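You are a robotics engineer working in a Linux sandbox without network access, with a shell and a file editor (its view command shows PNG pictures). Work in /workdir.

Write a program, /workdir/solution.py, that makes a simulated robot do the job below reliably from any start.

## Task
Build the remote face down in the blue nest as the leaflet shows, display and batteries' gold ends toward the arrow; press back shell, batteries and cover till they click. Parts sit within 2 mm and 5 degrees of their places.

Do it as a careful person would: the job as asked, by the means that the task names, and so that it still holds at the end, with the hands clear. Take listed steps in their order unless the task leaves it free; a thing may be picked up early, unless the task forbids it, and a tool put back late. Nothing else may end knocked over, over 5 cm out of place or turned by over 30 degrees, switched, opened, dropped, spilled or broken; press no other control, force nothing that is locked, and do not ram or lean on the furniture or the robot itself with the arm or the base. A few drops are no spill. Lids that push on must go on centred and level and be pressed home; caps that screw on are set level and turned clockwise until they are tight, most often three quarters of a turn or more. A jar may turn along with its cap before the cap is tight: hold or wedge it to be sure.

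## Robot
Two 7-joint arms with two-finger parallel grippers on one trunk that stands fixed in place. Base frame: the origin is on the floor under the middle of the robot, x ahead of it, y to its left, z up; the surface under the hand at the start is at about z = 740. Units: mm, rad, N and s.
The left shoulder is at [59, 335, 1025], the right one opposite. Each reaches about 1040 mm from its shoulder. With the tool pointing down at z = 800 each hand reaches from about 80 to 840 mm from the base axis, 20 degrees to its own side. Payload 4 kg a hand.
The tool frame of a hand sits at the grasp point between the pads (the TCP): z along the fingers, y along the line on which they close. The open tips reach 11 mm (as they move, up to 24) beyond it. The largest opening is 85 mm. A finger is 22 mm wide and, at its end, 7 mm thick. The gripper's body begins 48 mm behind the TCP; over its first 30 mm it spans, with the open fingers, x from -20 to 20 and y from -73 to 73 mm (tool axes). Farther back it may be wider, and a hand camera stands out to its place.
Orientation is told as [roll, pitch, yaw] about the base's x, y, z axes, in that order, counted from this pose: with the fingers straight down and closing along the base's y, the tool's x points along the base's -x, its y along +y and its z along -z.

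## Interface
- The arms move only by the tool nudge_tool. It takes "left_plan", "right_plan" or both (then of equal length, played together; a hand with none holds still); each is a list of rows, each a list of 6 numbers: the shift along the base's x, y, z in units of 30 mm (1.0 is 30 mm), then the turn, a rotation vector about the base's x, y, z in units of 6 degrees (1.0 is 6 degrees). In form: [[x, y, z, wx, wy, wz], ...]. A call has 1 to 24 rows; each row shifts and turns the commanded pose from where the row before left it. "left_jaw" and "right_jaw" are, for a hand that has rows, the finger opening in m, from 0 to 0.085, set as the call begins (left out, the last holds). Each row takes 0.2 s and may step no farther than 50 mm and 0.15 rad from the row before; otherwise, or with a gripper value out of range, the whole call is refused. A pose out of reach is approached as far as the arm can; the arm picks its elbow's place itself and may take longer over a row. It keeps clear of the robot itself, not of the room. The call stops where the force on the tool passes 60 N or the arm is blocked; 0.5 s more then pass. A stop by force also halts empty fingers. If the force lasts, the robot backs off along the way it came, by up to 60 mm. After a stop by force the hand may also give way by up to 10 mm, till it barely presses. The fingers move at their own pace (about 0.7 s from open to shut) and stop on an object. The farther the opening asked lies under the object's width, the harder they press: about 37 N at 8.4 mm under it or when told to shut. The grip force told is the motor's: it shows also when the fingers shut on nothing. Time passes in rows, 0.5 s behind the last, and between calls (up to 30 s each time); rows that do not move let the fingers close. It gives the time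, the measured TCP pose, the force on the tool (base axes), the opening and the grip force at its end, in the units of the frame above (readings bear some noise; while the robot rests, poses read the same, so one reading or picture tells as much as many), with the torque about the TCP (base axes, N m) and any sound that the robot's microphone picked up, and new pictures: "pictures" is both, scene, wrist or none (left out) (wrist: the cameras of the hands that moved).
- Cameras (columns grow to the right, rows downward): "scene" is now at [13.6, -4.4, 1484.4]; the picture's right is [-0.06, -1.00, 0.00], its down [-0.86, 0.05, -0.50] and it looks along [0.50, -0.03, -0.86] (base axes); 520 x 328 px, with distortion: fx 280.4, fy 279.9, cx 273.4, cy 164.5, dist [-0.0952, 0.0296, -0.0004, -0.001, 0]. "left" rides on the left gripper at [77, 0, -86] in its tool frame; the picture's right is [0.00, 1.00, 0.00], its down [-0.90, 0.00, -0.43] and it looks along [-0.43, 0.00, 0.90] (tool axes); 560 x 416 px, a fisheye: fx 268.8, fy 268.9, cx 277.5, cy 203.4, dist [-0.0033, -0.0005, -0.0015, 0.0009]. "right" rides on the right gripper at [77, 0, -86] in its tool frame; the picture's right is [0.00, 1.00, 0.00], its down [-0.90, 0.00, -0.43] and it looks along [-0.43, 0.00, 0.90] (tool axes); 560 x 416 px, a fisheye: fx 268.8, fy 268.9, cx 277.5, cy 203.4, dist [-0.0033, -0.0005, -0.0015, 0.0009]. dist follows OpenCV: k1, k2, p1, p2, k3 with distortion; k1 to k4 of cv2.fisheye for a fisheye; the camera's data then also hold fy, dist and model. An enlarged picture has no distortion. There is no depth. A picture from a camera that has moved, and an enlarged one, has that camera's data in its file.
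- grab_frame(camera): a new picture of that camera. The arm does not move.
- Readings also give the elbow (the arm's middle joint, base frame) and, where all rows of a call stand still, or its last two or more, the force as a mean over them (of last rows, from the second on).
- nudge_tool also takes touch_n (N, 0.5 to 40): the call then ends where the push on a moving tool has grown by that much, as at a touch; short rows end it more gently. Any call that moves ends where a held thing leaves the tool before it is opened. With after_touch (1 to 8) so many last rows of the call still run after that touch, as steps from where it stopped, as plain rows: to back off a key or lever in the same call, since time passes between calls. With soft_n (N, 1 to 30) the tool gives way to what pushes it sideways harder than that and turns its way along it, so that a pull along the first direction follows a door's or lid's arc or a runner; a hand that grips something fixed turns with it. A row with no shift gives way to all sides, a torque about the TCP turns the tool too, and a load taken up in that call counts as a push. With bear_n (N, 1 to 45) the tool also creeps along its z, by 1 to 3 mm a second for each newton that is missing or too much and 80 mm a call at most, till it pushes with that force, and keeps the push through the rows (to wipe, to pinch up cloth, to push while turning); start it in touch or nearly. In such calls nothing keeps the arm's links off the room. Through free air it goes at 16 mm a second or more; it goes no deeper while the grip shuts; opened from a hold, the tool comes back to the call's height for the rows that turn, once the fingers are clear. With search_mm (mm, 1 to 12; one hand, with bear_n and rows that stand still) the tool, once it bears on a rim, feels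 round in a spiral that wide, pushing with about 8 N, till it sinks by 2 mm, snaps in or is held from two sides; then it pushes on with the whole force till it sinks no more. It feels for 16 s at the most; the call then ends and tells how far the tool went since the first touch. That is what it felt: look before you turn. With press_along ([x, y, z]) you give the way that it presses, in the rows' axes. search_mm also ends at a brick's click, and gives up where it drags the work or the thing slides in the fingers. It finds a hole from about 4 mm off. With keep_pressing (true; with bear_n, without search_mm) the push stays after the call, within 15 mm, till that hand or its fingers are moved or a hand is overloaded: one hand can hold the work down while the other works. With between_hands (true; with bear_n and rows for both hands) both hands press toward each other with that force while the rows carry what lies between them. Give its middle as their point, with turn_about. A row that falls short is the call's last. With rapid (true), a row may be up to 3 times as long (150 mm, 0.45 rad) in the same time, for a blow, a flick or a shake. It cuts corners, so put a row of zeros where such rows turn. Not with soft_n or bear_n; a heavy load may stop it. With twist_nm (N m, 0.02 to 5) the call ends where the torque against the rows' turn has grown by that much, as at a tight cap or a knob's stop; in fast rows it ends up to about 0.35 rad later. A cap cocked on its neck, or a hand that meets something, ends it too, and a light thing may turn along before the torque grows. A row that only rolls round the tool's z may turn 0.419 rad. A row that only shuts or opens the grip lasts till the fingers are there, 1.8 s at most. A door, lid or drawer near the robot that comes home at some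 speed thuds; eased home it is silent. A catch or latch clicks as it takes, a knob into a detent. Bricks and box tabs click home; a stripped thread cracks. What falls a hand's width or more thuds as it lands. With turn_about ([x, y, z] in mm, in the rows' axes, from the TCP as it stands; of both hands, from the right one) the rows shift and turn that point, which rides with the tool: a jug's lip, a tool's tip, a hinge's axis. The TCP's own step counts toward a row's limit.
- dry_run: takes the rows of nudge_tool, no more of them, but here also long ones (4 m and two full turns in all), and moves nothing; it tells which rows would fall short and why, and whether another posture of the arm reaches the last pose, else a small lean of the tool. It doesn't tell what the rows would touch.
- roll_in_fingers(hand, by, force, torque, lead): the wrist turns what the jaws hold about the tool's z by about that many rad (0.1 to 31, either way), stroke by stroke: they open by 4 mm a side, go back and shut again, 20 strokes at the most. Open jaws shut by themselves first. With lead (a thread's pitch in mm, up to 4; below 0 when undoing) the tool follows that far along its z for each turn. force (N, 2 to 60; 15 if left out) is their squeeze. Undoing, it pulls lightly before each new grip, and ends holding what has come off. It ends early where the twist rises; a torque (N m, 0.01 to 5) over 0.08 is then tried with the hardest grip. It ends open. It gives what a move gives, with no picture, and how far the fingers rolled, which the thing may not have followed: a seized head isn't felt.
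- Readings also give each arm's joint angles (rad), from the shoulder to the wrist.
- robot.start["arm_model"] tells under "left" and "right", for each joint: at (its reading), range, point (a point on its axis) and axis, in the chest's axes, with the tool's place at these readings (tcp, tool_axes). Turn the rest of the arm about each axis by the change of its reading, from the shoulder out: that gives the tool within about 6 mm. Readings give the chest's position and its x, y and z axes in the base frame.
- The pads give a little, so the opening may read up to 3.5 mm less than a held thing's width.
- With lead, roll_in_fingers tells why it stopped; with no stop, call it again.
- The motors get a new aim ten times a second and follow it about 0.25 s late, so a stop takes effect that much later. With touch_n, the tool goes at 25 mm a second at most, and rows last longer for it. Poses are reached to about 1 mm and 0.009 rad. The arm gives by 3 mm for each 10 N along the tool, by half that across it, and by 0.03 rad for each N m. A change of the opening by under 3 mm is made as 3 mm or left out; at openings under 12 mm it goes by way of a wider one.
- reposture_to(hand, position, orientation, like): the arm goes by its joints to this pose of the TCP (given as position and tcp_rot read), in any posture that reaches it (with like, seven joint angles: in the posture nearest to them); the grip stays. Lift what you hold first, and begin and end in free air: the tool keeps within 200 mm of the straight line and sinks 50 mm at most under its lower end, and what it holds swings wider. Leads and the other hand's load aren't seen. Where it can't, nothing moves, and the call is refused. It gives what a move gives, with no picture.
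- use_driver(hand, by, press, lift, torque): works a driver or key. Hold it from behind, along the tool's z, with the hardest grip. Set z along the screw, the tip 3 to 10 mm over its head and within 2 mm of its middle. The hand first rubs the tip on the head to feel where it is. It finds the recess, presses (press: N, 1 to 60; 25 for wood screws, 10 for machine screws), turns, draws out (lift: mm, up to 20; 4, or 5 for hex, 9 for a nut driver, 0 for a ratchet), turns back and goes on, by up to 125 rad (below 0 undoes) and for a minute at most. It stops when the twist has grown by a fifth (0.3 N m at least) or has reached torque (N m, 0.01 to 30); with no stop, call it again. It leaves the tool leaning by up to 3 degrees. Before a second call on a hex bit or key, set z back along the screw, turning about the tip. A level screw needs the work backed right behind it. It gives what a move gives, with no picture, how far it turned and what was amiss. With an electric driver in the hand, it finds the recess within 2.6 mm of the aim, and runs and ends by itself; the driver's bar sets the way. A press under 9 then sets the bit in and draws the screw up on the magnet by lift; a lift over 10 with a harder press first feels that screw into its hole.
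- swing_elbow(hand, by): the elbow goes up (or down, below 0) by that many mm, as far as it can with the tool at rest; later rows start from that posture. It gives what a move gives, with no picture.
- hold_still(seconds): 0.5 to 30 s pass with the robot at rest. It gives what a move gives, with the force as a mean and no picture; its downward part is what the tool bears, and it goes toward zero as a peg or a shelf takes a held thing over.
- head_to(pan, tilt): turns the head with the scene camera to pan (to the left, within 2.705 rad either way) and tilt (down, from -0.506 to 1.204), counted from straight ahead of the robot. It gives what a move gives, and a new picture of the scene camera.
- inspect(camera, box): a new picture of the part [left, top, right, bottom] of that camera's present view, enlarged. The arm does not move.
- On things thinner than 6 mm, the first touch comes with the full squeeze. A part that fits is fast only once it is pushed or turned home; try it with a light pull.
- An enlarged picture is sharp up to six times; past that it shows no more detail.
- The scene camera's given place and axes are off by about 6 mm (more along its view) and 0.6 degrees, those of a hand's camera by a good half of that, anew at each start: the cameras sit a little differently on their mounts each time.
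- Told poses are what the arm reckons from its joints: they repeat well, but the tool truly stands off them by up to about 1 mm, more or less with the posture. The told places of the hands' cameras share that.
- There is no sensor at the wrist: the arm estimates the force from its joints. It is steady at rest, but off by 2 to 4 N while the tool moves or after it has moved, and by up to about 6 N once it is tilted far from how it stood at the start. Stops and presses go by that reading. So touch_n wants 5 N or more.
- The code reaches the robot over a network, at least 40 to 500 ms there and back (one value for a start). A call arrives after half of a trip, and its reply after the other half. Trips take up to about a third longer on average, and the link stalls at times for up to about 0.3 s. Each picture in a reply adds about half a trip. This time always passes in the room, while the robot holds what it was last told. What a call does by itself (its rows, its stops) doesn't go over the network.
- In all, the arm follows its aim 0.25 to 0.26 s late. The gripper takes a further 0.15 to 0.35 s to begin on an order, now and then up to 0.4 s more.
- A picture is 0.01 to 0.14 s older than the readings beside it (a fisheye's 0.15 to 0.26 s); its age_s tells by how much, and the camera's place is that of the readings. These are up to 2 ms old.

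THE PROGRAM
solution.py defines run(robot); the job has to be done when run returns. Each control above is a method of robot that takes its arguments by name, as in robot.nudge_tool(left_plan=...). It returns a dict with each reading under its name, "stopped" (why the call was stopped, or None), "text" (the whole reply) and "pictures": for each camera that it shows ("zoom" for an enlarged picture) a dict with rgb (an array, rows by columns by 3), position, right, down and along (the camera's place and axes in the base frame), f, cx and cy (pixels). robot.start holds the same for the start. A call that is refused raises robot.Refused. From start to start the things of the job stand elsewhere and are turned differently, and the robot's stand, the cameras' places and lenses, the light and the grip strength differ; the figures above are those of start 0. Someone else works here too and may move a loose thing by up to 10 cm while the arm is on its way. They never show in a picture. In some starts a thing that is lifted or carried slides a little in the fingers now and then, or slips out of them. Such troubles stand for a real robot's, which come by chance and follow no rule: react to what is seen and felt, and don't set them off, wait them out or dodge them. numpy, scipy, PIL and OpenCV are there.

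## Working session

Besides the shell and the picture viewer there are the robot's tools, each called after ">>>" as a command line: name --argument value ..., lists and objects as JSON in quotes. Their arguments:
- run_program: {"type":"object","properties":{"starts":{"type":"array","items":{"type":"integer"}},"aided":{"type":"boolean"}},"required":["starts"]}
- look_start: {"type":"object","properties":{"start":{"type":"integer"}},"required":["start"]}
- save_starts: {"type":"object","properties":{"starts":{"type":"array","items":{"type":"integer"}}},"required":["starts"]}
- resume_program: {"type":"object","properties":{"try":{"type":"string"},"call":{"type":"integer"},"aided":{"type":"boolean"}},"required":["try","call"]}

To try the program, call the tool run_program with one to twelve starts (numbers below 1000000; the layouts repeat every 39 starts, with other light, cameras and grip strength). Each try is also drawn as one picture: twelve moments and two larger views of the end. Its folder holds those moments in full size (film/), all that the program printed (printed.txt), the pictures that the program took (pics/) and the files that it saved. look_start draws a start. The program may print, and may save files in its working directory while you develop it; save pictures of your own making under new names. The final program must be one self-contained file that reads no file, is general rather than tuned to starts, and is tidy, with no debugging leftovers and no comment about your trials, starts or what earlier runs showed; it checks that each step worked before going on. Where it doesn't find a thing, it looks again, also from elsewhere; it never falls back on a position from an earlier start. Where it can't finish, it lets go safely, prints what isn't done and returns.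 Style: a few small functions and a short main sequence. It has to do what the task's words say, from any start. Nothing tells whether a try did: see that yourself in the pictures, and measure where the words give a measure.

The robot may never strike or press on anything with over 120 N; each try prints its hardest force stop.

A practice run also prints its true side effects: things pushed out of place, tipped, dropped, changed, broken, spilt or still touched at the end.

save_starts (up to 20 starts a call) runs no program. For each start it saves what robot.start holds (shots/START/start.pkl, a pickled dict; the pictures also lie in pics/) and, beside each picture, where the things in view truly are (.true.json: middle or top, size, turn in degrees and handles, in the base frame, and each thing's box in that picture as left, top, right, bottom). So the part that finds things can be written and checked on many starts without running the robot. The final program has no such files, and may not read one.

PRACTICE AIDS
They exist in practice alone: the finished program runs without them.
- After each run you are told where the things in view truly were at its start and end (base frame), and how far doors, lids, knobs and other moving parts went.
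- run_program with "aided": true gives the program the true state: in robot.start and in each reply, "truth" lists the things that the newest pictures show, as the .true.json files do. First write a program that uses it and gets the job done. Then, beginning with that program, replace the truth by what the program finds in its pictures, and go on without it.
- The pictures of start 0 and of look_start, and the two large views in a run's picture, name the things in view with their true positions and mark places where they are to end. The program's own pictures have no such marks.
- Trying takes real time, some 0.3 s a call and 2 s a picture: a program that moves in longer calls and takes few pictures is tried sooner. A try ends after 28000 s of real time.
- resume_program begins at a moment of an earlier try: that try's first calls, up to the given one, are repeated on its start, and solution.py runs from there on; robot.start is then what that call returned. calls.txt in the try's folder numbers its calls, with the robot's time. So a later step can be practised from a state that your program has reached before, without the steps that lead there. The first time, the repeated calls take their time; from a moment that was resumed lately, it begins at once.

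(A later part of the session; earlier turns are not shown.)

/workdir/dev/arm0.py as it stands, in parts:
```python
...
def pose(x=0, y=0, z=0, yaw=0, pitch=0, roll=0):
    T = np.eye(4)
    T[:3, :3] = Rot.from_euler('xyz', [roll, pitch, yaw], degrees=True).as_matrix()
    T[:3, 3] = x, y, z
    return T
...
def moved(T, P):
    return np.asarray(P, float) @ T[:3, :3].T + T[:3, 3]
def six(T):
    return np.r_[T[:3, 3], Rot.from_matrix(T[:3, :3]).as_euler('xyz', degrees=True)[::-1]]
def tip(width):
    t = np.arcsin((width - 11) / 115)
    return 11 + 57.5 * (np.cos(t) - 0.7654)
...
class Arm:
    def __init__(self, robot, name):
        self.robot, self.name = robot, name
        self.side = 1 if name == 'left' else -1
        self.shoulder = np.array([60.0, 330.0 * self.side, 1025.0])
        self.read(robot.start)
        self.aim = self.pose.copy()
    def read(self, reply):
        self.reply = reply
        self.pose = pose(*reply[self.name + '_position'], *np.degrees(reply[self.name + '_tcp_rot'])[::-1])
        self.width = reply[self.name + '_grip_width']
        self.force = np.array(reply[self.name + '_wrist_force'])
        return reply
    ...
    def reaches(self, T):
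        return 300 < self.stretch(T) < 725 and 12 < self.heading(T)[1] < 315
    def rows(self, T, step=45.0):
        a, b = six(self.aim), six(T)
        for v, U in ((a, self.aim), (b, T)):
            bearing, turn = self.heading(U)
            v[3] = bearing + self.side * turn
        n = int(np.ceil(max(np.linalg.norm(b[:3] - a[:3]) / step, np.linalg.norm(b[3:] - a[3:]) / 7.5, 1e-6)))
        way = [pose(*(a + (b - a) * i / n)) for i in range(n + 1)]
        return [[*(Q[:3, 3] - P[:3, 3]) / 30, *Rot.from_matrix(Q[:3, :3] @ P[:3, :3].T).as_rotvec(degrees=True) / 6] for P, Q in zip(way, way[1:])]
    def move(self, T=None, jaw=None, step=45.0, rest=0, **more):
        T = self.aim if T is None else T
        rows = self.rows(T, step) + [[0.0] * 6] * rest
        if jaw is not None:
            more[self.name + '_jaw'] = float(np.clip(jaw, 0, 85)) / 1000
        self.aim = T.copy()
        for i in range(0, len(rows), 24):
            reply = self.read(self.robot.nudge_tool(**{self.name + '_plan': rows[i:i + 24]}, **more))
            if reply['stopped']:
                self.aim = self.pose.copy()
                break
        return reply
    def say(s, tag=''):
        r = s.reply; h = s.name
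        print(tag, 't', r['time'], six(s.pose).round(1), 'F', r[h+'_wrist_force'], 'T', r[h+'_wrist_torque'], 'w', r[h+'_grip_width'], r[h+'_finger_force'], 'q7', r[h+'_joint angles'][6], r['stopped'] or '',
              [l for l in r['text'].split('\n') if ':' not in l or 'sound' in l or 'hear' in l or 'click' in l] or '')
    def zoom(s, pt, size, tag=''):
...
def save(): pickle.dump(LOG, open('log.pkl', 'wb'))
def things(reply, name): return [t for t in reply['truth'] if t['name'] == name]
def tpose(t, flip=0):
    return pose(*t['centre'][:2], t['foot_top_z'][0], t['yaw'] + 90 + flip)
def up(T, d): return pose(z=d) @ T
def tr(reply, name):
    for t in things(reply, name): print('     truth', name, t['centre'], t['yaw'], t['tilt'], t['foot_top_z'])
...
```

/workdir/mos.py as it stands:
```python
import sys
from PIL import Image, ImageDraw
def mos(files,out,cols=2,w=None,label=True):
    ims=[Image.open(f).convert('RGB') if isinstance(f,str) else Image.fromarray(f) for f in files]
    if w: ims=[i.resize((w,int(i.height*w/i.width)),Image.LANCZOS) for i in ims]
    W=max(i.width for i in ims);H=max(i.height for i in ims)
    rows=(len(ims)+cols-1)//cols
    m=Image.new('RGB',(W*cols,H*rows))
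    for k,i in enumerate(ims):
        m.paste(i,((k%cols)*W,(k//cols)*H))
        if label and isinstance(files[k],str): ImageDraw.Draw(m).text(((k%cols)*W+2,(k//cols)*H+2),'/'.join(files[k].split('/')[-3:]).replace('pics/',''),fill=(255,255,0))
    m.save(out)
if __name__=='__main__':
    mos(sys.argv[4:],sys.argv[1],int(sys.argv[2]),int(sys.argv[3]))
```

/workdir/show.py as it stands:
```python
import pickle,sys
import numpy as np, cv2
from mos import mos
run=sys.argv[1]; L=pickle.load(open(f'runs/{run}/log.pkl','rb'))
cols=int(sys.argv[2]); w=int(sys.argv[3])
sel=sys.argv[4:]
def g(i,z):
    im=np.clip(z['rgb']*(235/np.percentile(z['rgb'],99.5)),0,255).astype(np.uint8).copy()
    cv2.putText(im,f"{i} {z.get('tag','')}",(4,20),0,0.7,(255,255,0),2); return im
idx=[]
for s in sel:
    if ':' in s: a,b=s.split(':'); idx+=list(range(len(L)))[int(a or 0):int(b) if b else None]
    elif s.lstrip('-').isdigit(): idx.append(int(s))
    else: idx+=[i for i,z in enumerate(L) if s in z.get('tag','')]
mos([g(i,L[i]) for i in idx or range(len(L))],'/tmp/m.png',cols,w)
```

View /tmp/m.png

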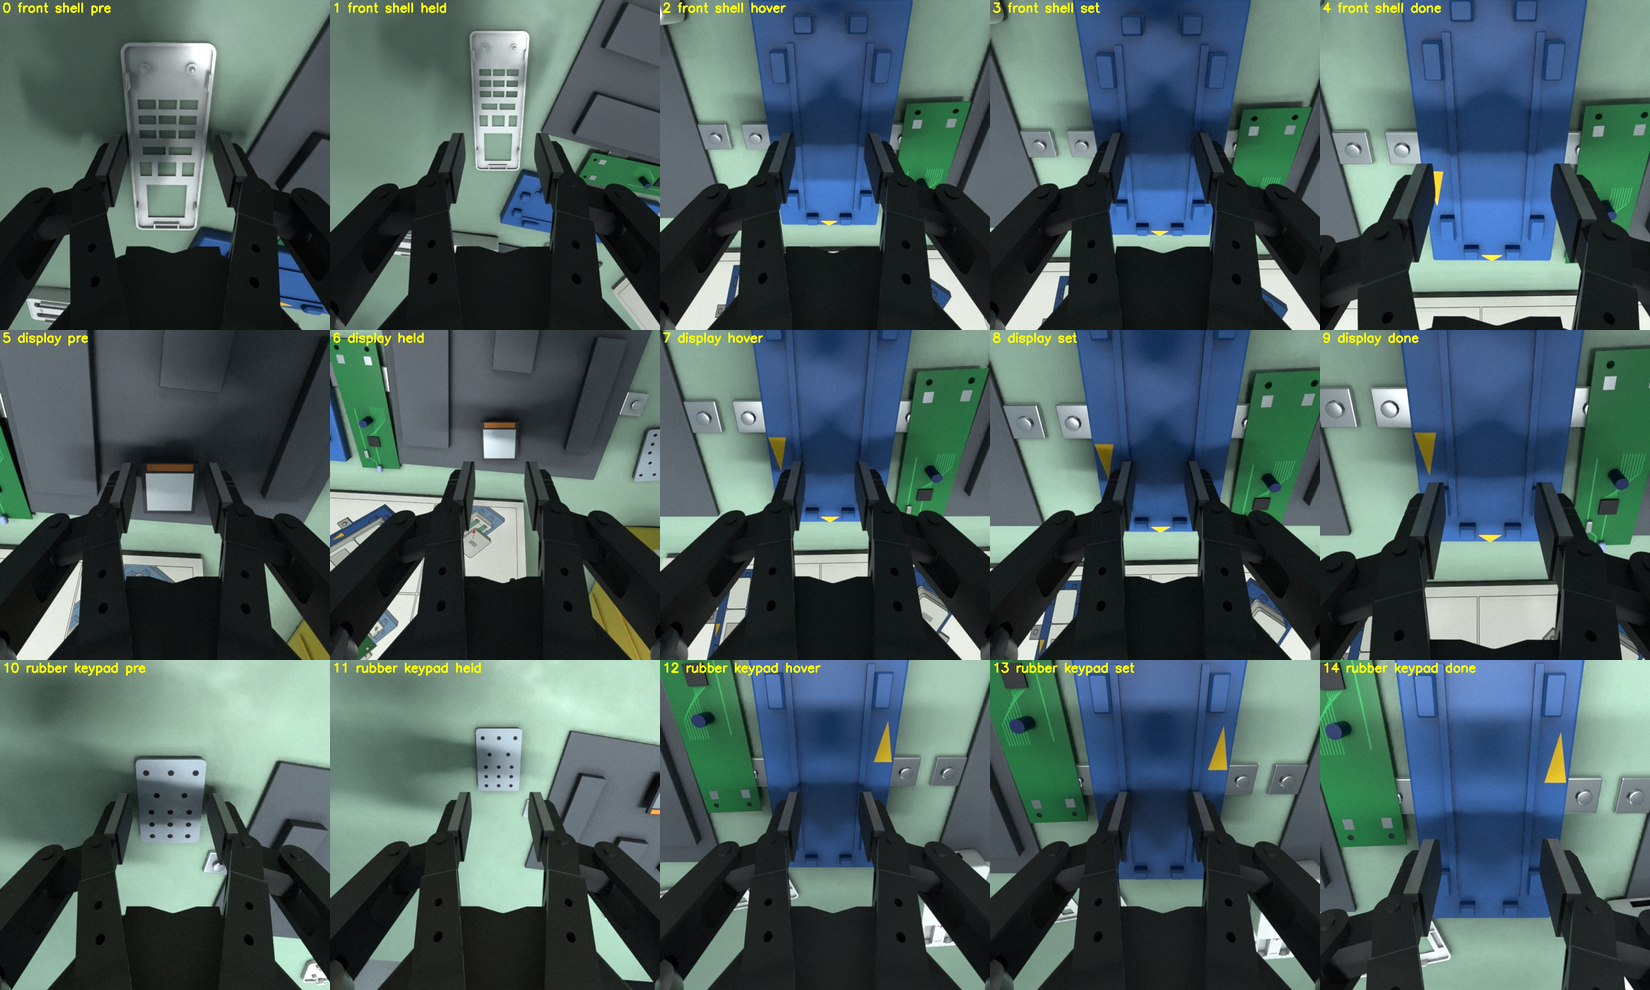

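```bash
cd /workdir && cat dev/arm0.py - > solution.py <<'E'
def trial(a, name, P, x, W, h, sq, ob=6):
    G = pose(x, 0, h + tip(W))
    if not a.reaches(P @ G): G = G @ pose(yaw=180)
    print('==', name, 'h', h, 'squeeze', sq)
    a.move(pose(z=max(0, 800 - a.aim[2, 3])) @ a.aim)
    a.move(up(P @ G, 40), jaw=W + ob)
    a.move(up(P @ G, 5), rest=2)
    a.move(P @ G, step=3, touch_n=6); a.say('down')
    a.move(jaw=max(0, W - sq), rest=5); a.say('shut')
    z = a.zoom(moved(a.pose, [0, 0, -22]), 90, name + ' shut')
    a.move(up(P @ G, 20), step=10, rest=2); a.say('lift')
    z = a.zoom(moved(a.pose, [0, 0, -22]), 90, name + ' held'); tr(z, name)
    a.move(up(P @ G, 0.5), step=5, rest=2)
    a.move(jaw=W + ob, rest=3)
def run(robot):
    L, R = Arm(robot, 'left'), Arm(robot, 'right')
    S = robot.start
    try:
        R.move(pose(400, -420, 950, -40))
        L.move(pose(500, 200, 850, 0), jaw=58, rest=3); L.say('air')
        L.move(jaw=46, rest=5); L.say('air shut')
        L.move(rest=5); L.say('air later')
        P = tpose(things(S, 'front shell')[0])
        for h, sq in ((0, 1.5), (0, 4), (0, 9), (1, 1.5), (2, 1.5)): trial(L, 'front shell', P, 0, 50.6, h, sq)
        P = tpose(things(S, 'rubber keypad')[0])
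        for h, sq in ((0.3, 1.5), (0.3, 4), (2, 1.5), (3, 1.5)): trial(L, 'rubber keypad', P, 0, 42.5, h, sq)
        P = tpose(things(S, 'display')[0])
        for h, sq in ((0.3, 1.5), (0.3, 4), (1.5, 1.5)): trial(L, 'display', P, 0, 38, h, sq)
    finally: save()
E
```

```text
(no output)
```

>>> run_program --starts '[2]' --aided true

```text
start 2: the program ran to its end; ended at 160 s after 126 calls; force stops 0; side effects: none; picture: runs/016_start2/film.png
truly, at the start (base frame, mm): front shell middle [478.0, 120.0, 744.0], turned -163.0 degrees; rubber keypad middle [678.0, 401.0, 743.0], turned -80.0 degrees; display middle [674.0, 221.0, 754.0], turned -84.0 degrees; circuit board middle [662.0, 87.0, 751.0], turned -88.0 degrees; infrared window middle [697.0, -254.0, 749.0], turned -82.0 degrees; back shell middle [469.0, -110.0, 751.0], turned -82.0 degrees; small battery middle [577.0, -206.0, 757.0], turned -90.0 degrees; small battery middle [577.0, -281.0, 757.0], turned -90.0 degrees; battery cover middle [475.0, -338.0, 743.0], turned -136.0 degrees; leaflet middle [865.0, 55.0, 873.0], turned -88.0 degrees
truly, at the end (base frame, mm): front shell middle [476.0, 120.0, 744.0], turned -163.0 degrees; rubber keypad middle [679.0, 399.0, 743.0], turned -80.0 degrees; display middle [674.0, 219.0, 754.0], turned -84.0 degrees; circuit board middle [662.0, 87.0, 751.0], turned -88.0 degrees; infrared window middle [697.0, -254.0, 749.0], turned -82.0 degrees; back shell middle [469.0, -110.0, 751.0], turned -82.0 degrees; small battery middle [577.0, -206.0, 757.0], turned -90.0 degrees; small battery middle [577.0, -281.0, 757.0], turned -90.0 degrees; battery cover middle [475.0, -338.0, 743.0], turned -136.0 degrees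; leaflet middle [865.0, 55.0, 873.0], turned -88.0 degrees; parts bin middle [905.0, 480.0, 802.0], turned -87.0 degrees
 F [-0.9, -1.7, 3.7] T [0.26, -0.06, 0.15] w 41.7 5.7 q7 0.145  
lift t 95.0 [ 676.8  398.7  780.4 -169.9    0.     0. ] F [0.2, -0.2, -1.4] T [0.09, 0.05, 0.07] w 41.7 5.5 q7 0.138  
     truth rubber keypad [678.0, 399.0, 761.0] -80.0 0 [758.0, 764.0]
== rubber keypad h 2 squeeze 1.5
down t 102.4 [ 676.9  398.3  761.7 -169.9   -0.1    0. ] F [-1.2, -0.1, 0.4] T [0.13, -0.14, 0.2] w 49.1 0.2 q7 0.15  
shut t 104.6 [ 676.9  398.2  761.9 -169.9   -0.1    0. ] F [-0.4, -0.2, 1.7] T [0.2, -0.05, 0.19] w 42.0 1.3 q7 0.15  
lift t 106.1 [ 676.8  398.8  781.9 -169.9    0.     0. ] F [-0.7, -0.7, -1.9] T [0.23, -0.08, -0.05] w 42.0 1.9 q7 0.145  
     truth rubber keypad [678.0, 399.0, 763.0] -80.0 0 [760.0, 766.0]
== rubber keypad h 3 squeeze 1.5
down t 113.8 [ 676.6  399.1  762.4 -169.9   -0.1    0. ] F [-0.3, -0.3, 0.0] T [0.25, 0.03, 0.09] w 48.8 0.1 q7 0.145  
shut t 115.8 [ 676.9  399.   762.7 -169.9   -0.1    0. ] F [-0.4, -0.4, 0.0] T [0.21, 0.04, 0.08] w 42.0 2.6 q7 0.145  
lift t 117.3 [ 676.9  398.8  782.5 -169.9   -0.1    0. ] F [-0.8, -0.6, -2.3] T [0.14, -0.09, -0.03] w 42.0 2.4 q7 0.138  
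     truth rubber keypad [678.0, 399.0, 763.0] -80.0 0 [760.0, 766.0]
== display h 0.3 squeeze 1.5
down t 130.4 [671.8 218.7 772.6   6.1   0.1   0. ] F [-0.9, -1.2, 0.6] T [0.17, -0.08, 0.0] w 44.0 0.0 q7 2.628  
shut t 132.6 [671.9 218.8 774.1   6.1   0.1   0.4] F [-0.9, 0.4, 3.0] T [0.24, 0.13, -0.02] w 38.1 24.0 q7 2.625  
lift t 134.1 [671.9 218.9 792.5   6.2   0.1   0.2] F [-0.8, 0.0, -1.7] T [0.07, -0.07, -0.01] w 38.1 24.7 q7 2.63  
     truth display [674.0, 219.0, 774.0] -84.0 0 [772.0, 776.0]
== display h 0.3 squeeze 4
down t 141.7 [672.3 218.5 772.5   6.2   0.2  -0.1] F [-0.1, 0.0, 0.5] T [0.05, -0.05, 0.19] w 43.5 0.1 q7 2.642  
shut t 143.9 [672.4 219.8 772.9   6.2   0.2   0.1] F [-0.7, 1.6, 0.5] T [0.28, -0.16, 0.07] w 38.1 18.7 q7 2.641  
lift t 145.5 [672.2 218.5 792.    6.2   0.2  -0.1] F [-1.7, -0.3, -0.5] T [-0.01, -0.29, 0.07] w 38.1 19.0 q7 2.644  
     truth display [675.0, 219.0, 774.0] -84.0 0 [771.0, 776.0]
== display h 1.5 squeeze 1.5
down t 153.0 [672.  218.8 773.8   5.7   0.2   0.1] F [-0.5, 0.4, 2.3] T [-0.09, -0.03, 0.09] w 44.0 0.0 q7 2.641  
shut t 155.0 [672.1 219.  773.9   5.8   0.2   0.2] F [-1.1, 1.1, 4.9] T [-0.02, 0.02, 0.09] w 38.1 18.1 q7 2.641  
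lift t 156.5 [671.8 218.6 793.4   5.7   0.2   0.1] F [-1.0, -0.1, -1.9] T [0.11, -0.17, 0.14] w 38.1 18.3 q7 2.646  
     truth display [674.0, 219.0, 774.0] -84.0 0 [771.0, 776.0]
```

```bash
cd /workdir && cat runs/016_start2/printed.txt | cut -c1-170
```

```text
air t 4.0 [500.3 199.5 850.3   0.1   0.    0. ] F [-0.5, -0.6, 0.7] T [0.24, -0.04, 0.1] w 58.5 0.0 q7 2.473  
air shut t 6.0 [500.4 199.5 850.4   0.1   0.    0. ] F [-0.4, -0.7, 0.6] T [0.24, -0.04, 0.11] w 46.4 0.0 q7 2.473  
air later t 7.8 [500.4 199.5 850.4   0.1   0.    0. ] F [-0.5, -0.6, 0.6] T [0.23, -0.05, 0.11] w 46.4 0.1 q7 2.473  
== front shell h 0 squeeze 1.5
down t 19.8 [476.3 117.7 759.9 -73.1  -0.2  -0. ] F [-0.5, -0.4, 2.4] T [0.1, -0.14, -0.05] w 56.4 0.0 q7 -1.635  
shut t 22.2 [476.8 117.7 760.9 -73.1  -0.2  -0. ] F [-1.6, -0.6, 2.6] T [0.22, -0.21, -0.13] w 50.3 18.1 q7 -1.637  
lift t 24.2 [476.5 117.6 779.1 -73.1   0.2   0.2] F [-1.1, -1.0, -0.5] T [0.37, -0.31, -0.02] w 50.3 24.4 q7 -1.67  
     truth front shell [476.0, 120.0, 762.0] -163.0 0 [758.0, 767.0]
== front shell h 0 squeeze 4
down t 31.5 [477.2 117.7 759.4 -73.1  -0.1   0. ] F [-1.6, 0.6, 1.1] T [0.03, -0.08, 0.01] w 56.8 0.3 q7 -1.646  
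shut t 33.9 [477.1 118.  760.9 -73.1  -0.1   0. ] F [-1.6, 0.2, 3.9] T [0.11, 0.03, 0.04] w 50.3 18.9 q7 -1.648  
lift t 35.5 [476.6 118.3 779.2 -73.1  -0.1   0. ] F [-0.3, -0.3, -0.8] T [0.12, -0.1, -0.03] w 50.3 18.8 q7 -1.67  
     truth front shell [476.0, 120.0, 762.0] -163.0 0 [758.0, 766.0]
== front shell h 0 squeeze 9
down t 43.0 [476.2 117.6 759.4 -73.1   0.    0. ] F [-0.6, -0.8, 2.0] T [0.14, -0.09, 0.04] w 56.8 0.0 q7 -1.641  
shut t 45.8 [476.9 117.4 761.  -73.   -0.1   0. ] F [0.3, 0.4, 4.1] T [-0.06, 0.21, 0.0] w 50.3 20.3 q7 -1.642  
lift t 47.3 [476.6 118.1 779.5 -73.    0.    0. ] F [-0.7, -2.1, -1.7] T [0.33, -0.06, 0.04] w 50.3 20.3 q7 -1.667  
     truth front shell [476.0, 120.0, 762.0] -163.0 0 [758.0, 766.0]
== front shell h 1 squeeze 1.5
down t 54.8 [476.5 117.5 759.9 -73.    0.    0. ] F [-1.5, -0.6, 0.5] T [0.16, -0.32, -0.03] w 56.8 0.0 q7 -1.651  
shut t 57.0 [476.7 117.2 760.9 -73.    0.    0. ] F [-1.4, 0.0, 2.6] T [0.03, -0.38, -0.06] w 50.3 24.3 q7 -1.651  
lift t 58.5 [476.3 118.  780.7 -73.    0.    0. ] F [-0.2, -0.7, -2.4] T [0.15, -0.15, -0.04] w 50.3 24.5 q7 -1.676  
     truth front shell [476.0, 120.0, 764.0] -163.0 0 [760.0, 768.0]
== front shell h 2 squeeze 1.5
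down t 66.0 [476.4 117.5 760.7 -73.    0.    0. ] F [-0.4, -0.2, 0.4] T [0.16, -0.04, 0.05] w 56.4 0.0 q7 -1.644  
shut t 68.4 [476.8 118.2 761.  -73.    0.    0. ] F [-0.1, -0.8, -1.3] T [0.21, -0.08, 0.02] w 50.3 24.4 q7 -1.642  
lift t 70.0 [476.8 118.  780.8 -73.    0.    0. ] F [0.3, -2.4, -2.3] T [0.43, -0.14, 0.06] w 50.3 24.2 q7 -1.669  
     truth front shell [476.0, 120.0, 764.0] -163.0 0 [760.0, 768.0]
== rubber keypad h 0.3 squeeze 1.5
down t 79.7 [ 676.2  399.   761.2 -169.9   -0.1   -0.1] F [-0.1, -1.4, 0.7] T [0.34, 0.0, 0.1] w 48.5 0.1 q7 0.138  
shut t 81.8 [ 678.   398.2  762.  -169.9    0.     0. ] F [-1.2, -0.3, 2.0] T [0.09, -0.05, 0.14] w 42.0 3.5 q7 0.138  
lift t 83.4 [ 676.6  398.7  780.2 -169.9   -0.1   -0.1] F [-0.5, 0.1, -2.0] T [0.15, -0.1, -0.04] w 42.0 3.1 q7 0.143  
     truth rubber keypad [678.0, 399.0, 761.0] -80.0 0 [758.0, 764.0]
== rubber keypad h 0.3 squeeze 4
down t 91.0 [ 676.6  398.8  761.1 -169.9    0.     0. ] F [0.0, -0.9, 1.6] T [0.18, 0.05, 0.21] w 48.8 0.1 q7 0.145  
shut t 93.4 [ 677.1  398.7  762.1 -169.9    0.     0. ] F [-0.9, -1.7, 3.7] T [0.26, -0.06, 0.15] w 41.7 5.7 q7 0.145  
lift t 95.0 [ 676.8  398.7  780.4 -169.9    0.     0. ] F [0.2, -0.2, -1.4] T [0.09, 0.05, 0.07] w 41.7 5.5 q7 0.138  
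     truth rubber keypad [678.0, 399.0, 761.0] -80.0 0 [758.0, 764.0]
== rubber keypad h 2 squeeze 1.5
down t 102.4 [ 676.9  398.3  761.7 -169.9   -0.1    0. ] F [-1.2, -0.1, 0.4] T [0.13, -0.14, 0.2] w 49.1 0.2 q7 0.15  
shut t 104.6 [ 676.9  398.2  761.9 -169.9   -0.1    0. ] F [-0.4, -0.2, 1.7] T [0.2, -0.05, 0.19] w 42.0 1.3 q7 0.15  
lift t 106.1 [ 676.8  398.8  781.9 -169.9    0.     0. ] F [-0.7, -0.7, -1.9] T [0.23, -0.08, -0.05] w 42.0 1.9 q7 0.145  
     truth rubber keypad [678.0, 399.0, 763.0] -80.0 0 [760.0, 766.0]
== rubber keypad h 3 squeeze 1.5
down t 113.8 [ 676.6  399.1  762.4 -169.9   -0.1    0. ] F [-0.3, -0.3, 0.0] T [0.25, 0.03, 0.09] w 48.8 0.1 q7 0.145  
shut t 115.8 [ 676.9  399.   762.7 -169.9   -0.1    0. ] F [-0.4, -0.4, 0.0] T [0.21, 0.04, 0.08] w 42.0 2.6 q7 0.145  
lift t 117.3 [ 676.9  398.8  782.5 -169.9   -0.1    0. ] F [-0.8, -0.6, -2.3] T [0.14, -0.09, -0.03] w 42.0 2.4 q7 0.138  
     truth rubber keypad [678.0, 399.0, 763.0] -80.0 0 [760.0, 766.0]
== display h 0.3 squeeze 1.5
down t 130.4 [671.8 218.7 772.6   6.1   0.1   0. ] F [-0.9, -1.2, 0.6] T [0.17, -0.08, 0.0] w 44.0 0.0 q7 2.628  
shut t 132.6 [671.9 218.8 774.1   6.1   0.1   0.4] F [-0.9, 0.4, 3.0] T [0.24, 0.13, -0.02] w 38.1 24.0 q7 2.625  
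lift t 134.1 [671.9 218.9 792.5   6.2   0.1   0.2] F [-0.8, 0.0, -1.7] T [0.07, -0.07, -0.01] w 38.1 24.7 q7 2.63  
     truth display [674.0, 219.0, 774.0] -84.0 0 [772.0, 776.0]
== display h 0.3 squeeze 4
down t 141.7 [672.3 218.5 772.5   6.2   0.2  -0.1] F [-0.1, 0.0, 0.5] T [0.05, -0.05, 0.19] w 43.5 0.1 q7 2.642  
shut t 143.9 [672.4 219.8 772.9   6.2   0.2   0.1] F [-0.7, 1.6, 0.5] T [0.28, -0.16, 0.07] w 38.1 18.7 q7 2.641  
lift t 145.5 [672.2 218.5 792.    6.2   0.2  -0.1] F [-1.7, -0.3, -0.5] T [-0.01, -0.29, 0.07] w 38.1 19.0 q7 2.644  
     truth display [675.0, 219.0, 774.0] -84.0 0 [771.0, 776.0]
== display h 1.5 squeeze 1.5
down t 153.0 [672.  218.8 773.8   5.7   0.2   0.1] F [-0.5, 0.4, 2.3] T [-0.09, -0.03, 0.09] w 44.0 0.0 q7 2.641  
shut t 155.0 [672.1 219.  773.9   5.8   0.2   0.2] F [-1.1, 1.1, 4.9] T [-0.02, 0.02, 0.09] w 38.1 18.1 q7 2.641  
lift t 156.5 [671.8 218.6 793.4   5.7   0.2   0.1] F [-1.0, -0.1, -1.9] T [0.11, -0.17, 0.14] w 38.1 18.3 q7 2.646  
     truth display [674.0, 219.0, 774.0] -84.0 0 [771.0, 776.0]
```

```bash
cd /workdir && python show.py 016_start2 3 560 8 9 16 17 22 23
```

```text
(no output)
```

View /tmp/m.png

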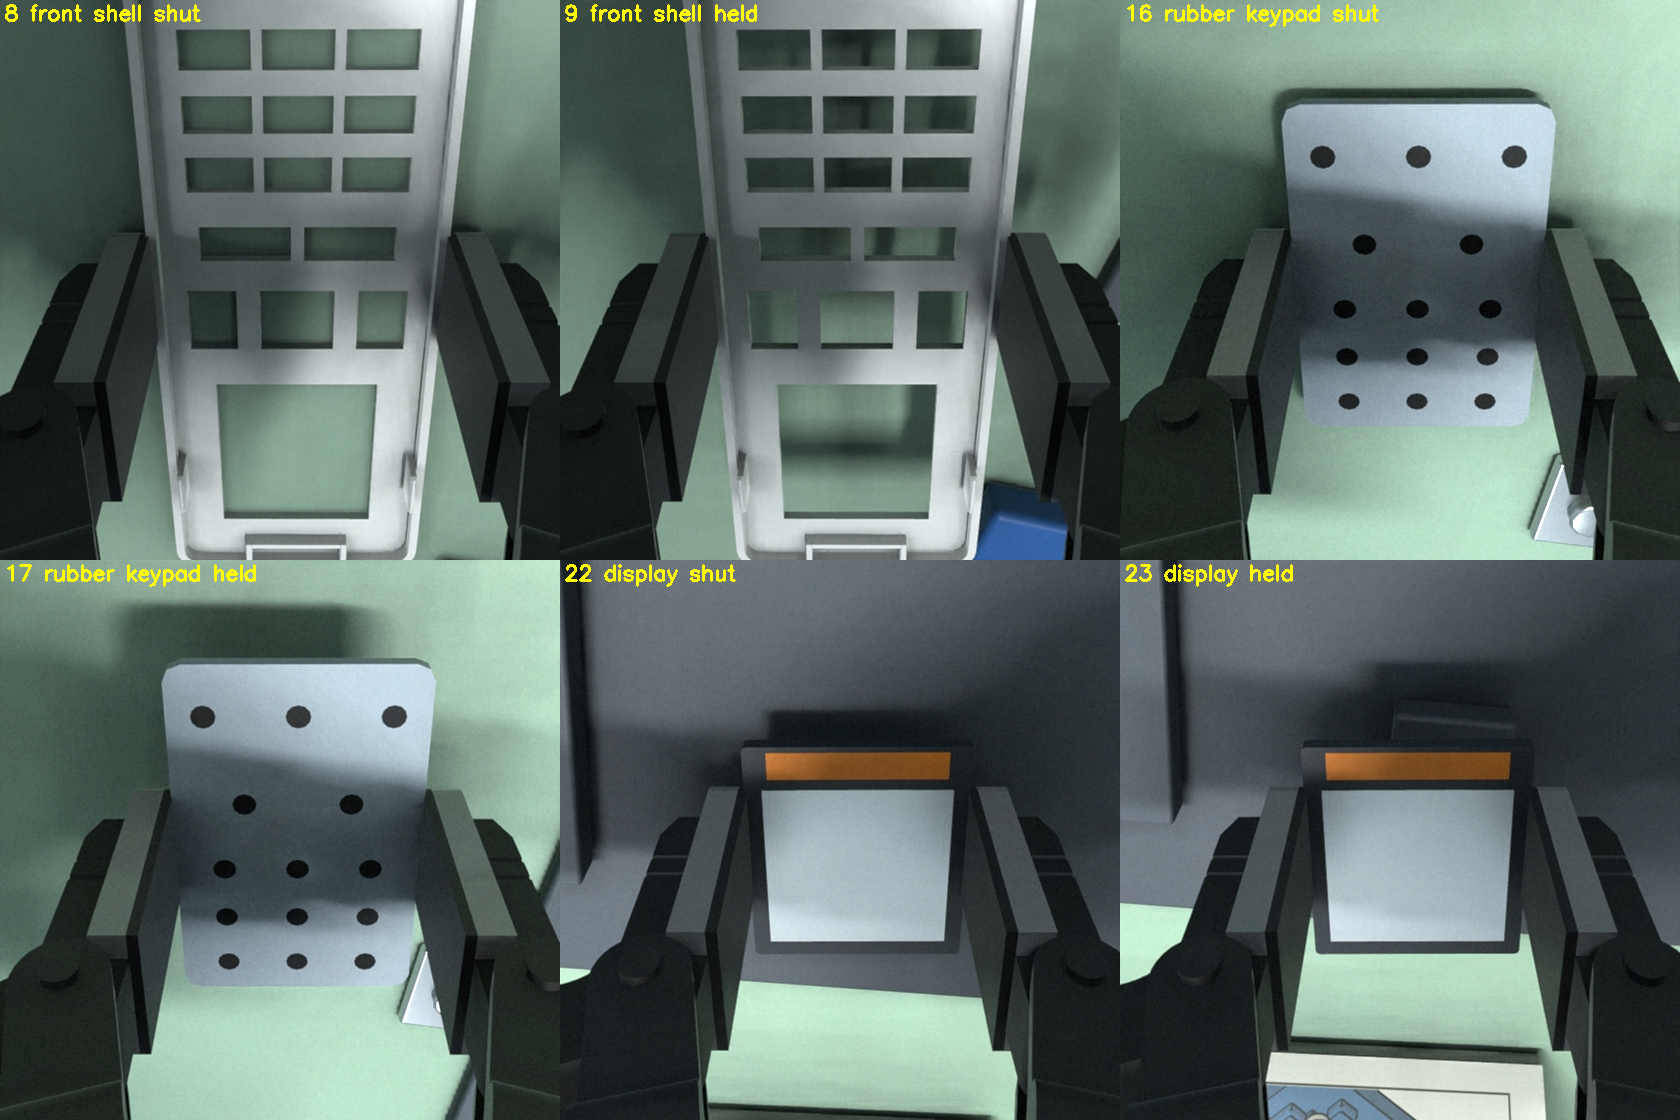

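```bash
cd /workdir && python - <<'E'
s=open('dev/arm0.py').read()
s=s.replace("""        way = [pose(*(a + (b - a) * i / n)) for i in range(n + 1)]
        return [[""","""        way = [pose(*(a + np.round((b - a) * i / n, 1))) for i in range(n + 1)]
        self.way = way
        return [[""")
s=s.replace("""        self.aim = T.copy()
        for i""","""        self.aim = self.way[-1]
        for i""")
s=s.replace("""                self.aim = self.pose.copy()
                break""","""                a, b = self.way[0][:3, 3], self.way[-1][:3, 3]
                t = (self.pose[:3, 3] - a) @ (b - a) / max((b - a) @ (b - a), 1e-6)
                self.aim = self.way[int(np.clip(round(t * (len(self.way) - 1)), 0, len(self.way) - 1))].copy()
                self.aim[:3, 3] = a + t * (b - a)
                break""")
s=s.replace("r['stopped'] or '',","(r['stopped'] or '')[:75],")
open('dev/arm0.py','w').write(s)
E
cat dev/arm0.py - > solution.py <<'E'
def show(a, o, name, P, x, W, h, sq=4, ob=6, yaw=0):
    G = pose(x, 0, h + tip(W), yaw)
    if not a.reaches(P @ G): G = G @ pose(yaw=180)
    print('==', name, 'h', h, 'squeeze', sq, six(P @ G))
    a.move(pose(z=max(0, 850 - a.aim[2, 3])) @ a.aim)
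    a.move(up(P @ G, 90), jaw=W + ob)
    a.move(up(P @ G, 5), rest=2)
    a.move(P @ G, step=3, touch_n=6); a.say('down')
    a.move(jaw=max(0, W - sq), rest=5); a.say('shut')
    a.move(up(P @ G, 90), step=20, rest=2); a.say('lift')
    s = a.side
    for yaw, z in ((90 * s, 920), (90 * s, 980), (180, 920), (180, 1000)):
        a.move(pose(520, 0, z, yaw), rest=3)
        zz = o.zoom(moved(a.pose, [0, 0, -22]), 150 if W > 45 or 'circ' in name else 70, name)
    tr(zz, name)
    a.move(up(P @ G, 90)); a.move(up(P @ G, 0.5), step=15, rest=2)
    a.move(jaw=W + ob, rest=3); a.move(up(P @ G, 90))
def run(robot):
    L, R = Arm(robot, 'left'), Arm(robot, 'right')
    S = robot.start
    T = lambda n: tpose(things(S, n)[0])
    try:
        R.move(pose(540, -250, 1000, -20)); R.move(pose(560, -110, 895, -20, 0, 90), rest=3); R.say('cam')
        show(L, R, 'front shell', T('front shell'), 0, 50.6, .5)
        show(L, R, 'rubber keypad', T('rubber keypad'), 0, 42.5, 1.5)
        show(L, R, 'display', T('display'), 0, 38, 1)
        show(L, R, 'circuit board', T('circuit board'), 4.6, 8, 5, 8)
        R.move(pose(540, -250, 1000, -20))
        L.move(pose(540, 250, 1000, 20)); L.move(pose(560, 110, 895, 20, 0, -90), jaw=85, rest=3); L.say('cam')
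        show(R, L, 'back shell', T('back shell'), 0, 50.6, 3)
        show(R, L, 'battery cover', T('battery cover'), 0, 50.1, .7)
        show(R, L, 'infrared window', T('infrared window'), 0, 18, 4)
    finally: save()
E
```

```text
(no output)
```

>>> run_program --starts '[2]' --aided true

```text
start 2: the program ran to its end; ended at 243 s after 135 calls; force stops 0; side effects: none; picture: runs/017_start2/film.png
truly, at the start (base frame, mm): front shell middle [478.0, 120.0, 744.0], turned -163.0 degrees; rubber keypad middle [678.0, 401.0, 743.0], turned -80.0 degrees; display middle [674.0, 221.0, 754.0], turned -84.0 degrees; circuit board middle [662.0, 87.0, 751.0], turned -88.0 degrees; infrared window middle [697.0, -254.0, 749.0], turned -82.0 degrees; back shell middle [469.0, -110.0, 751.0], turned -82.0 degrees; small battery middle [577.0, -206.0, 757.0], turned -90.0 degrees; small battery middle [577.0, -281.0, 757.0], turned -90.0 degrees; battery cover middle [475.0, -338.0, 743.0], turned -136.0 degrees; leaflet middle [865.0, 55.0, 873.0], turned -88.0 degrees
truly, at the end (base frame, mm): front shell middle [478.0, 120.0, 744.0], turned -163.0 degrees; rubber keypad middle [680.0, 400.0, 743.0], turned -80.0 degrees; display middle [674.0, 220.0, 754.0], turned -84.0 degrees; circuit board middle [662.0, 86.0, 750.0], turned -89.0 degrees; infrared window middle [696.0, -252.0, 750.0], turned -82.0 degrees; back shell middle [469.0, -111.0, 751.0], turned -82.0 degrees; small battery middle [577.0, -206.0, 757.0], turned -90.0 degrees; small battery middle [577.0, -281.0, 757.0], turned -90.0 degrees; battery cover middle [474.0, -339.0, 743.0], turned -135.0 degrees; leaflet middle [865.0, 55.0, 873.0], turned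 -88.0 degrees
F [0.0, -0.7, -0.2] T [0.24, 0.14, 0.07] w 38.1 19.5 q7 2.512  
lift t 90.4 [674.1 220.3 866.5   6.   -0.   -0.1] F [-0.8, -1.7, -1.1] T [0.4, 0.18, 0.05] w 38.1 19.3 q7 2.555  
     truth display [520.0, -1.0, 978.0] 90.0 0 [976.0, 981.0]
== circuit board h 5 squeeze 8 [666.6   87.16 773.47   2.     0.     0.  ]
down t 117.8 [667.1  86.  773.9   2.1   0.2   0.1] F [0.0, -0.3, -0.2] T [0.19, -0.03, 0.06] w 13.9 0.1 q7 2.445  
shut t 120.2 [667.1  86.  773.8   2.1   0.1   0.1] F [-0.1, -0.4, -0.2] T [0.2, -0.05, 0.06] w 8.0 25.0 q7 2.445  
lift t 122.2 [666.6  86.1 864.    2.1   0.2   0.1] F [-0.4, -0.3, -0.5] T [0.27, 0.02, 0.07] w 8.0 24.7 q7 2.482  
     truth circuit board [525.0, -1.0, 977.0] 89.0 2 [968.0, 986.0]
cam t 150.5 [550.8 170.6 940.5  19.3  -0.5 -49. ] F [-2.1, -3.3, -0.6] T [0.15, -0.4, 0.07] w 85.2 0.0 q7 2.861 stopped in row 9 (left hand): the arm was blocked (upper arm on something o ['the left upper arm leant on something, up to 33 N']
== back shell h 3 squeeze 4 [ 469.   -110.    763.97    8.      0.      0.  ]
down t 156.9 [ 468.9 -109.6  765.7    8.6   -0.2   -3.7] F [-1.3, 0.2, 2.3] T [0.17, -0.14, 0.21] w 57.1 0.0 q7 2.026  
shut t 159.3 [ 469.1 -109.1  764.8    8.6   -0.2   -3.7] F [-1.7, -0.3, 1.3] T [0.23, -0.25, 0.2] w 51.2 18.7 q7 2.026  
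lift t 161.3 [ 468.9 -109.   855.2    8.6   -0.2   -3.7] F [-0.1, 0.0, 0.2] T [0.21, 0.01, 0.13] w 51.2 18.7 q7 2.143  
     truth back shell [520.0, 2.0, 987.0] 90.0 2 [976.0, 998.0]
== battery cover h 0.7 squeeze 4 [ 475.   -338.    761.76  -46.      0.      0.  ]
down t 189.6 [ 475.  -336.9  762.9  -45.4   -0.3   -3.8] F [-1.7, 1.2, 1.1] T [-0.11, -0.16, 0.16] w 57.1 0.1 q7 1.705  
shut t 191.8 [ 474.9 -336.9  763.1  -45.4   -0.3   -3.8] F [-1.7, 1.2, 1.3] T [-0.09, -0.15, 0.16] w 50.0 19.2 q7 1.705  
lift t 193.8 [ 474.9 -336.4  853.4  -45.4   -0.4   -3.8] F [-0.6, -0.5, 0.2] T [0.08, -0.04, 0.1] w 50.0 18.9 q7 1.834  
     truth battery cover [519.0, 2.0, 981.0] 90.0 0 [978.0, 985.0]
== infrared window h 4 squeeze 4 [ 697.   -254.    772.38 -172.      0.      0.  ]
down t 220.7 [ 696.9 -252.9  773.2 -171.4   -0.4   -3.5] F [-1.9, 1.0, 2.8] T [-0.05, -0.3, 0.07] w 24.5 0.0 q7 0.04  
shut t 222.9 [ 696.9 -253.   773.4 -171.4   -0.3   -3.5] F [-1.5, 1.2, 3.1] T [-0.04, -0.26, 0.06] w 18.0 19.5 q7 0.04  
lift t 224.9 [ 696.9 -253.5  862.9 -171.4   -0.3   -3.5] F [-0.9, 0.8, 0.4] T [0.04, -0.07, 0.1] w 18.0 19.5 q7 0.035  
     truth infrared window [519.0, 2.0, 977.0] -90.0 0 [972.0, 983.0]
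```

```bash
cd /workdir && head -22 runs/017_start2/printed.txt | cut -c1-170; python show.py 017_start2 4 420 0:16
```

```text
cam t 4.0 [ 548.8 -188.   954.9  -19.7   -0.5   37.8] F [-2.8, 0.8, 0.6] T [0.1, -0.04, -0.26] w 85.2 0.1 q7 2.466 stopped in row 7 (right hand): the arm was blocked (upp
== front shell h 0.5 squeeze 4 [478.   120.   761.47 -73.     0.     0.  ]
down t 16.3 [478.  119.4 761.2 -73.1   0.   -0.1] F [0.3, -1.6, -0.4] T [0.36, 0.04, -0.02] w 56.4 0.0 q7 -1.85  
shut t 18.5 [478.  119.4 761.3 -73.1  -0.1  -0.2] F [0.3, -1.6, -0.2] T [0.36, 0.05, -0.02] w 50.3 18.7 q7 -1.848  
lift t 20.5 [478.2 118.5 851.6 -73.1  -0.1  -0.2] F [-0.9, -0.4, -1.5] T [0.29, -0.16, -0.01] w 50.3 18.7 q7 -1.943  
     truth front shell [521.0, -1.0, 983.0] 90.0 0 [978.0, 987.0]
== rubber keypad h 1.5 squeeze 4 [ 678.    401.    763.79 -170.      0.      0.  ]
down t 50.0 [ 677.7  399.9  764.  -170.    -0.1   -0.1] F [0.4, -0.4, 0.0] T [0.07, 0.24, 0.11] w 48.8 0.1 q7 -0.037  
shut t 52.2 [ 677.7  399.9  764.  -170.     0.    -0.1] F [0.4, -0.6, 0.3] T [0.07, 0.25, 0.11] w 42.0 6.0 q7 -0.037  
lift t 54.2 [ 678.   399.4  853.9 -170.     0.    -0.1] F [0.2, -1.7, -0.8] T [0.36, 0.05, 0.04] w 42.0 6.3 q7 -0.04  
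     truth rubber keypad [521.0, -1.0, 979.0] -89.0 0 [976.0, 983.0]
== display h 1 squeeze 4 [674.   221.   775.88   6.     0.     0.  ]
down t 85.9 [673.9 219.7 776.3   6.   -0.   -0.1] F [-0.1, -0.8, -0.3] T [0.24, 0.13, 0.07] w 44.4 0.0 q7 2.512  
shut t 88.2 [673.9 219.7 776.3   6.   -0.   -0.1] F [0.0, -0.7, -0.2] T [0.24, 0.14, 0.07] w 38.1 19.5 q7 2.512  
lift t 90.4 [674.1 220.3 866.5   6.   -0.   -0.1] F [-0.8, -1.7, -1.1] T [0.4, 0.18, 0.05] w 38.1 19.3 q7 2.555  
     truth display [520.0, -1.0, 978.0] 90.0 0 [976.0, 981.0]
== circuit board h 5 squeeze 8 [666.6   87.16 773.47   2.     0.     0.  ]
down t 117.8 [667.1  86.  773.9   2.1   0.2   0.1] F [0.0, -0.3, -0.2] T [0.19, -0.03, 0.06] w 13.9 0.1 q7 2.445  
shut t 120.2 [667.1  86.  773.8   2.1   0.1   0.1] F [-0.1, -0.4, -0.2] T [0.2, -0.05, 0.06] w 8.0 25.0 q7 2.445  
lift t 122.2 [666.6  86.1 864.    2.1   0.2   0.1] F [-0.4, -0.3, -0.5] T [0.27, 0.02, 0.07] w 8.0 24.7 q7 2.482  
     truth circuit board [525.0, -1.0, 977.0] 89.0 2 [968.0, 986.0]
cam t 150.5 [550.8 170.6 940.5  19.3  -0.5 -49. ] F [-2.1, -3.3, -0.6] T [0.15, -0.4, 0.07] w 85.2 0.0 q7 2.861 stopped in row 9 (left hand): the arm was blocked (upper a
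```

View /tmp/m.png

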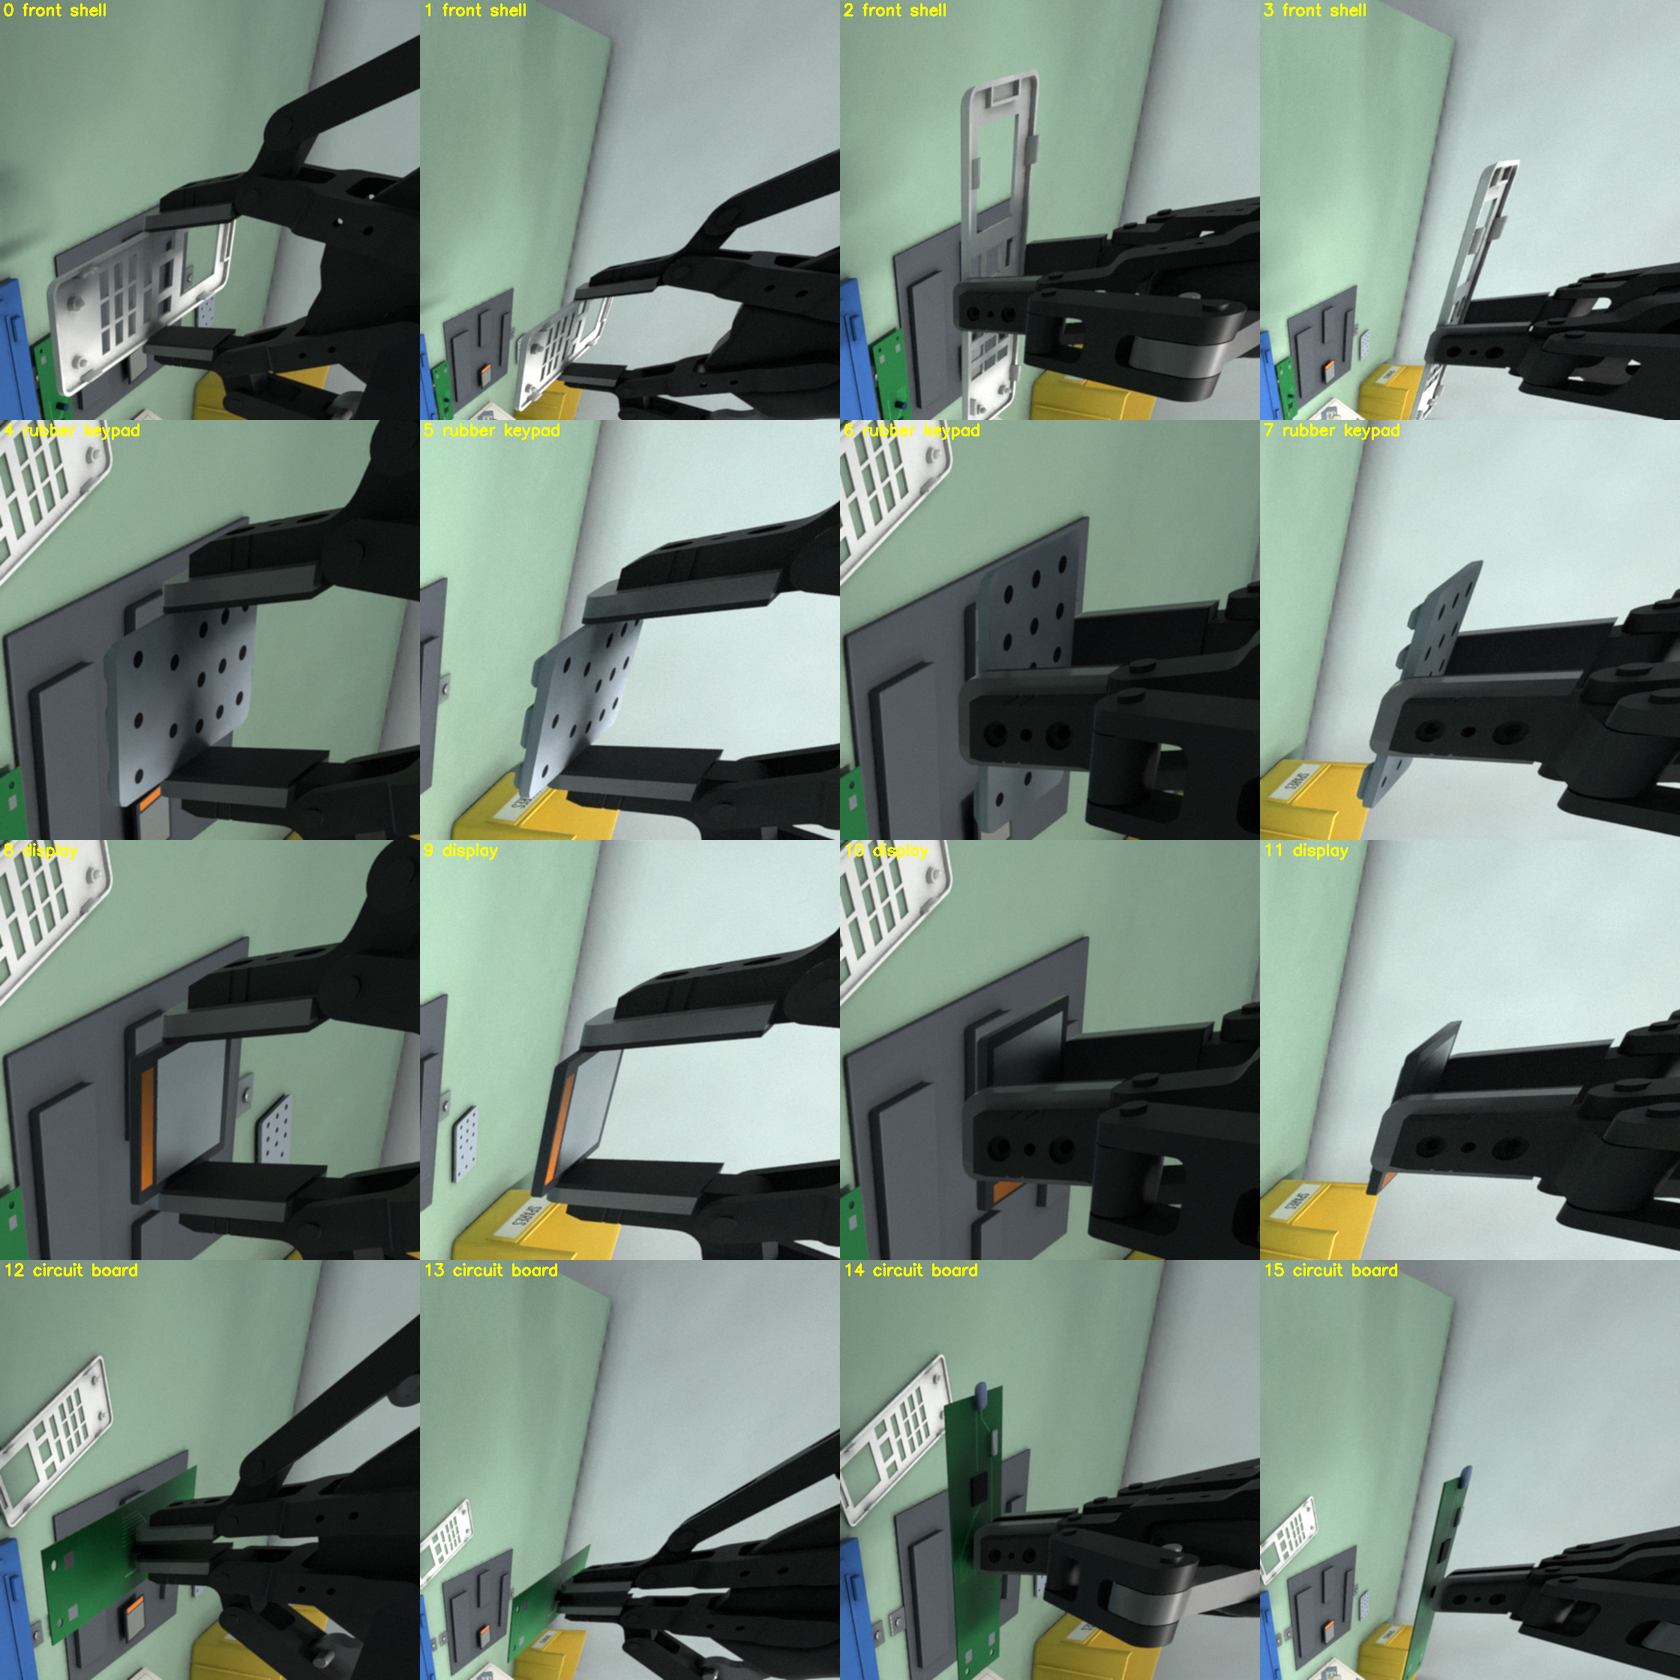

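```bash
cd /workdir && python show.py 017_start2 3 560 17 19 21 23 25 27
```

```text
(no output)
```

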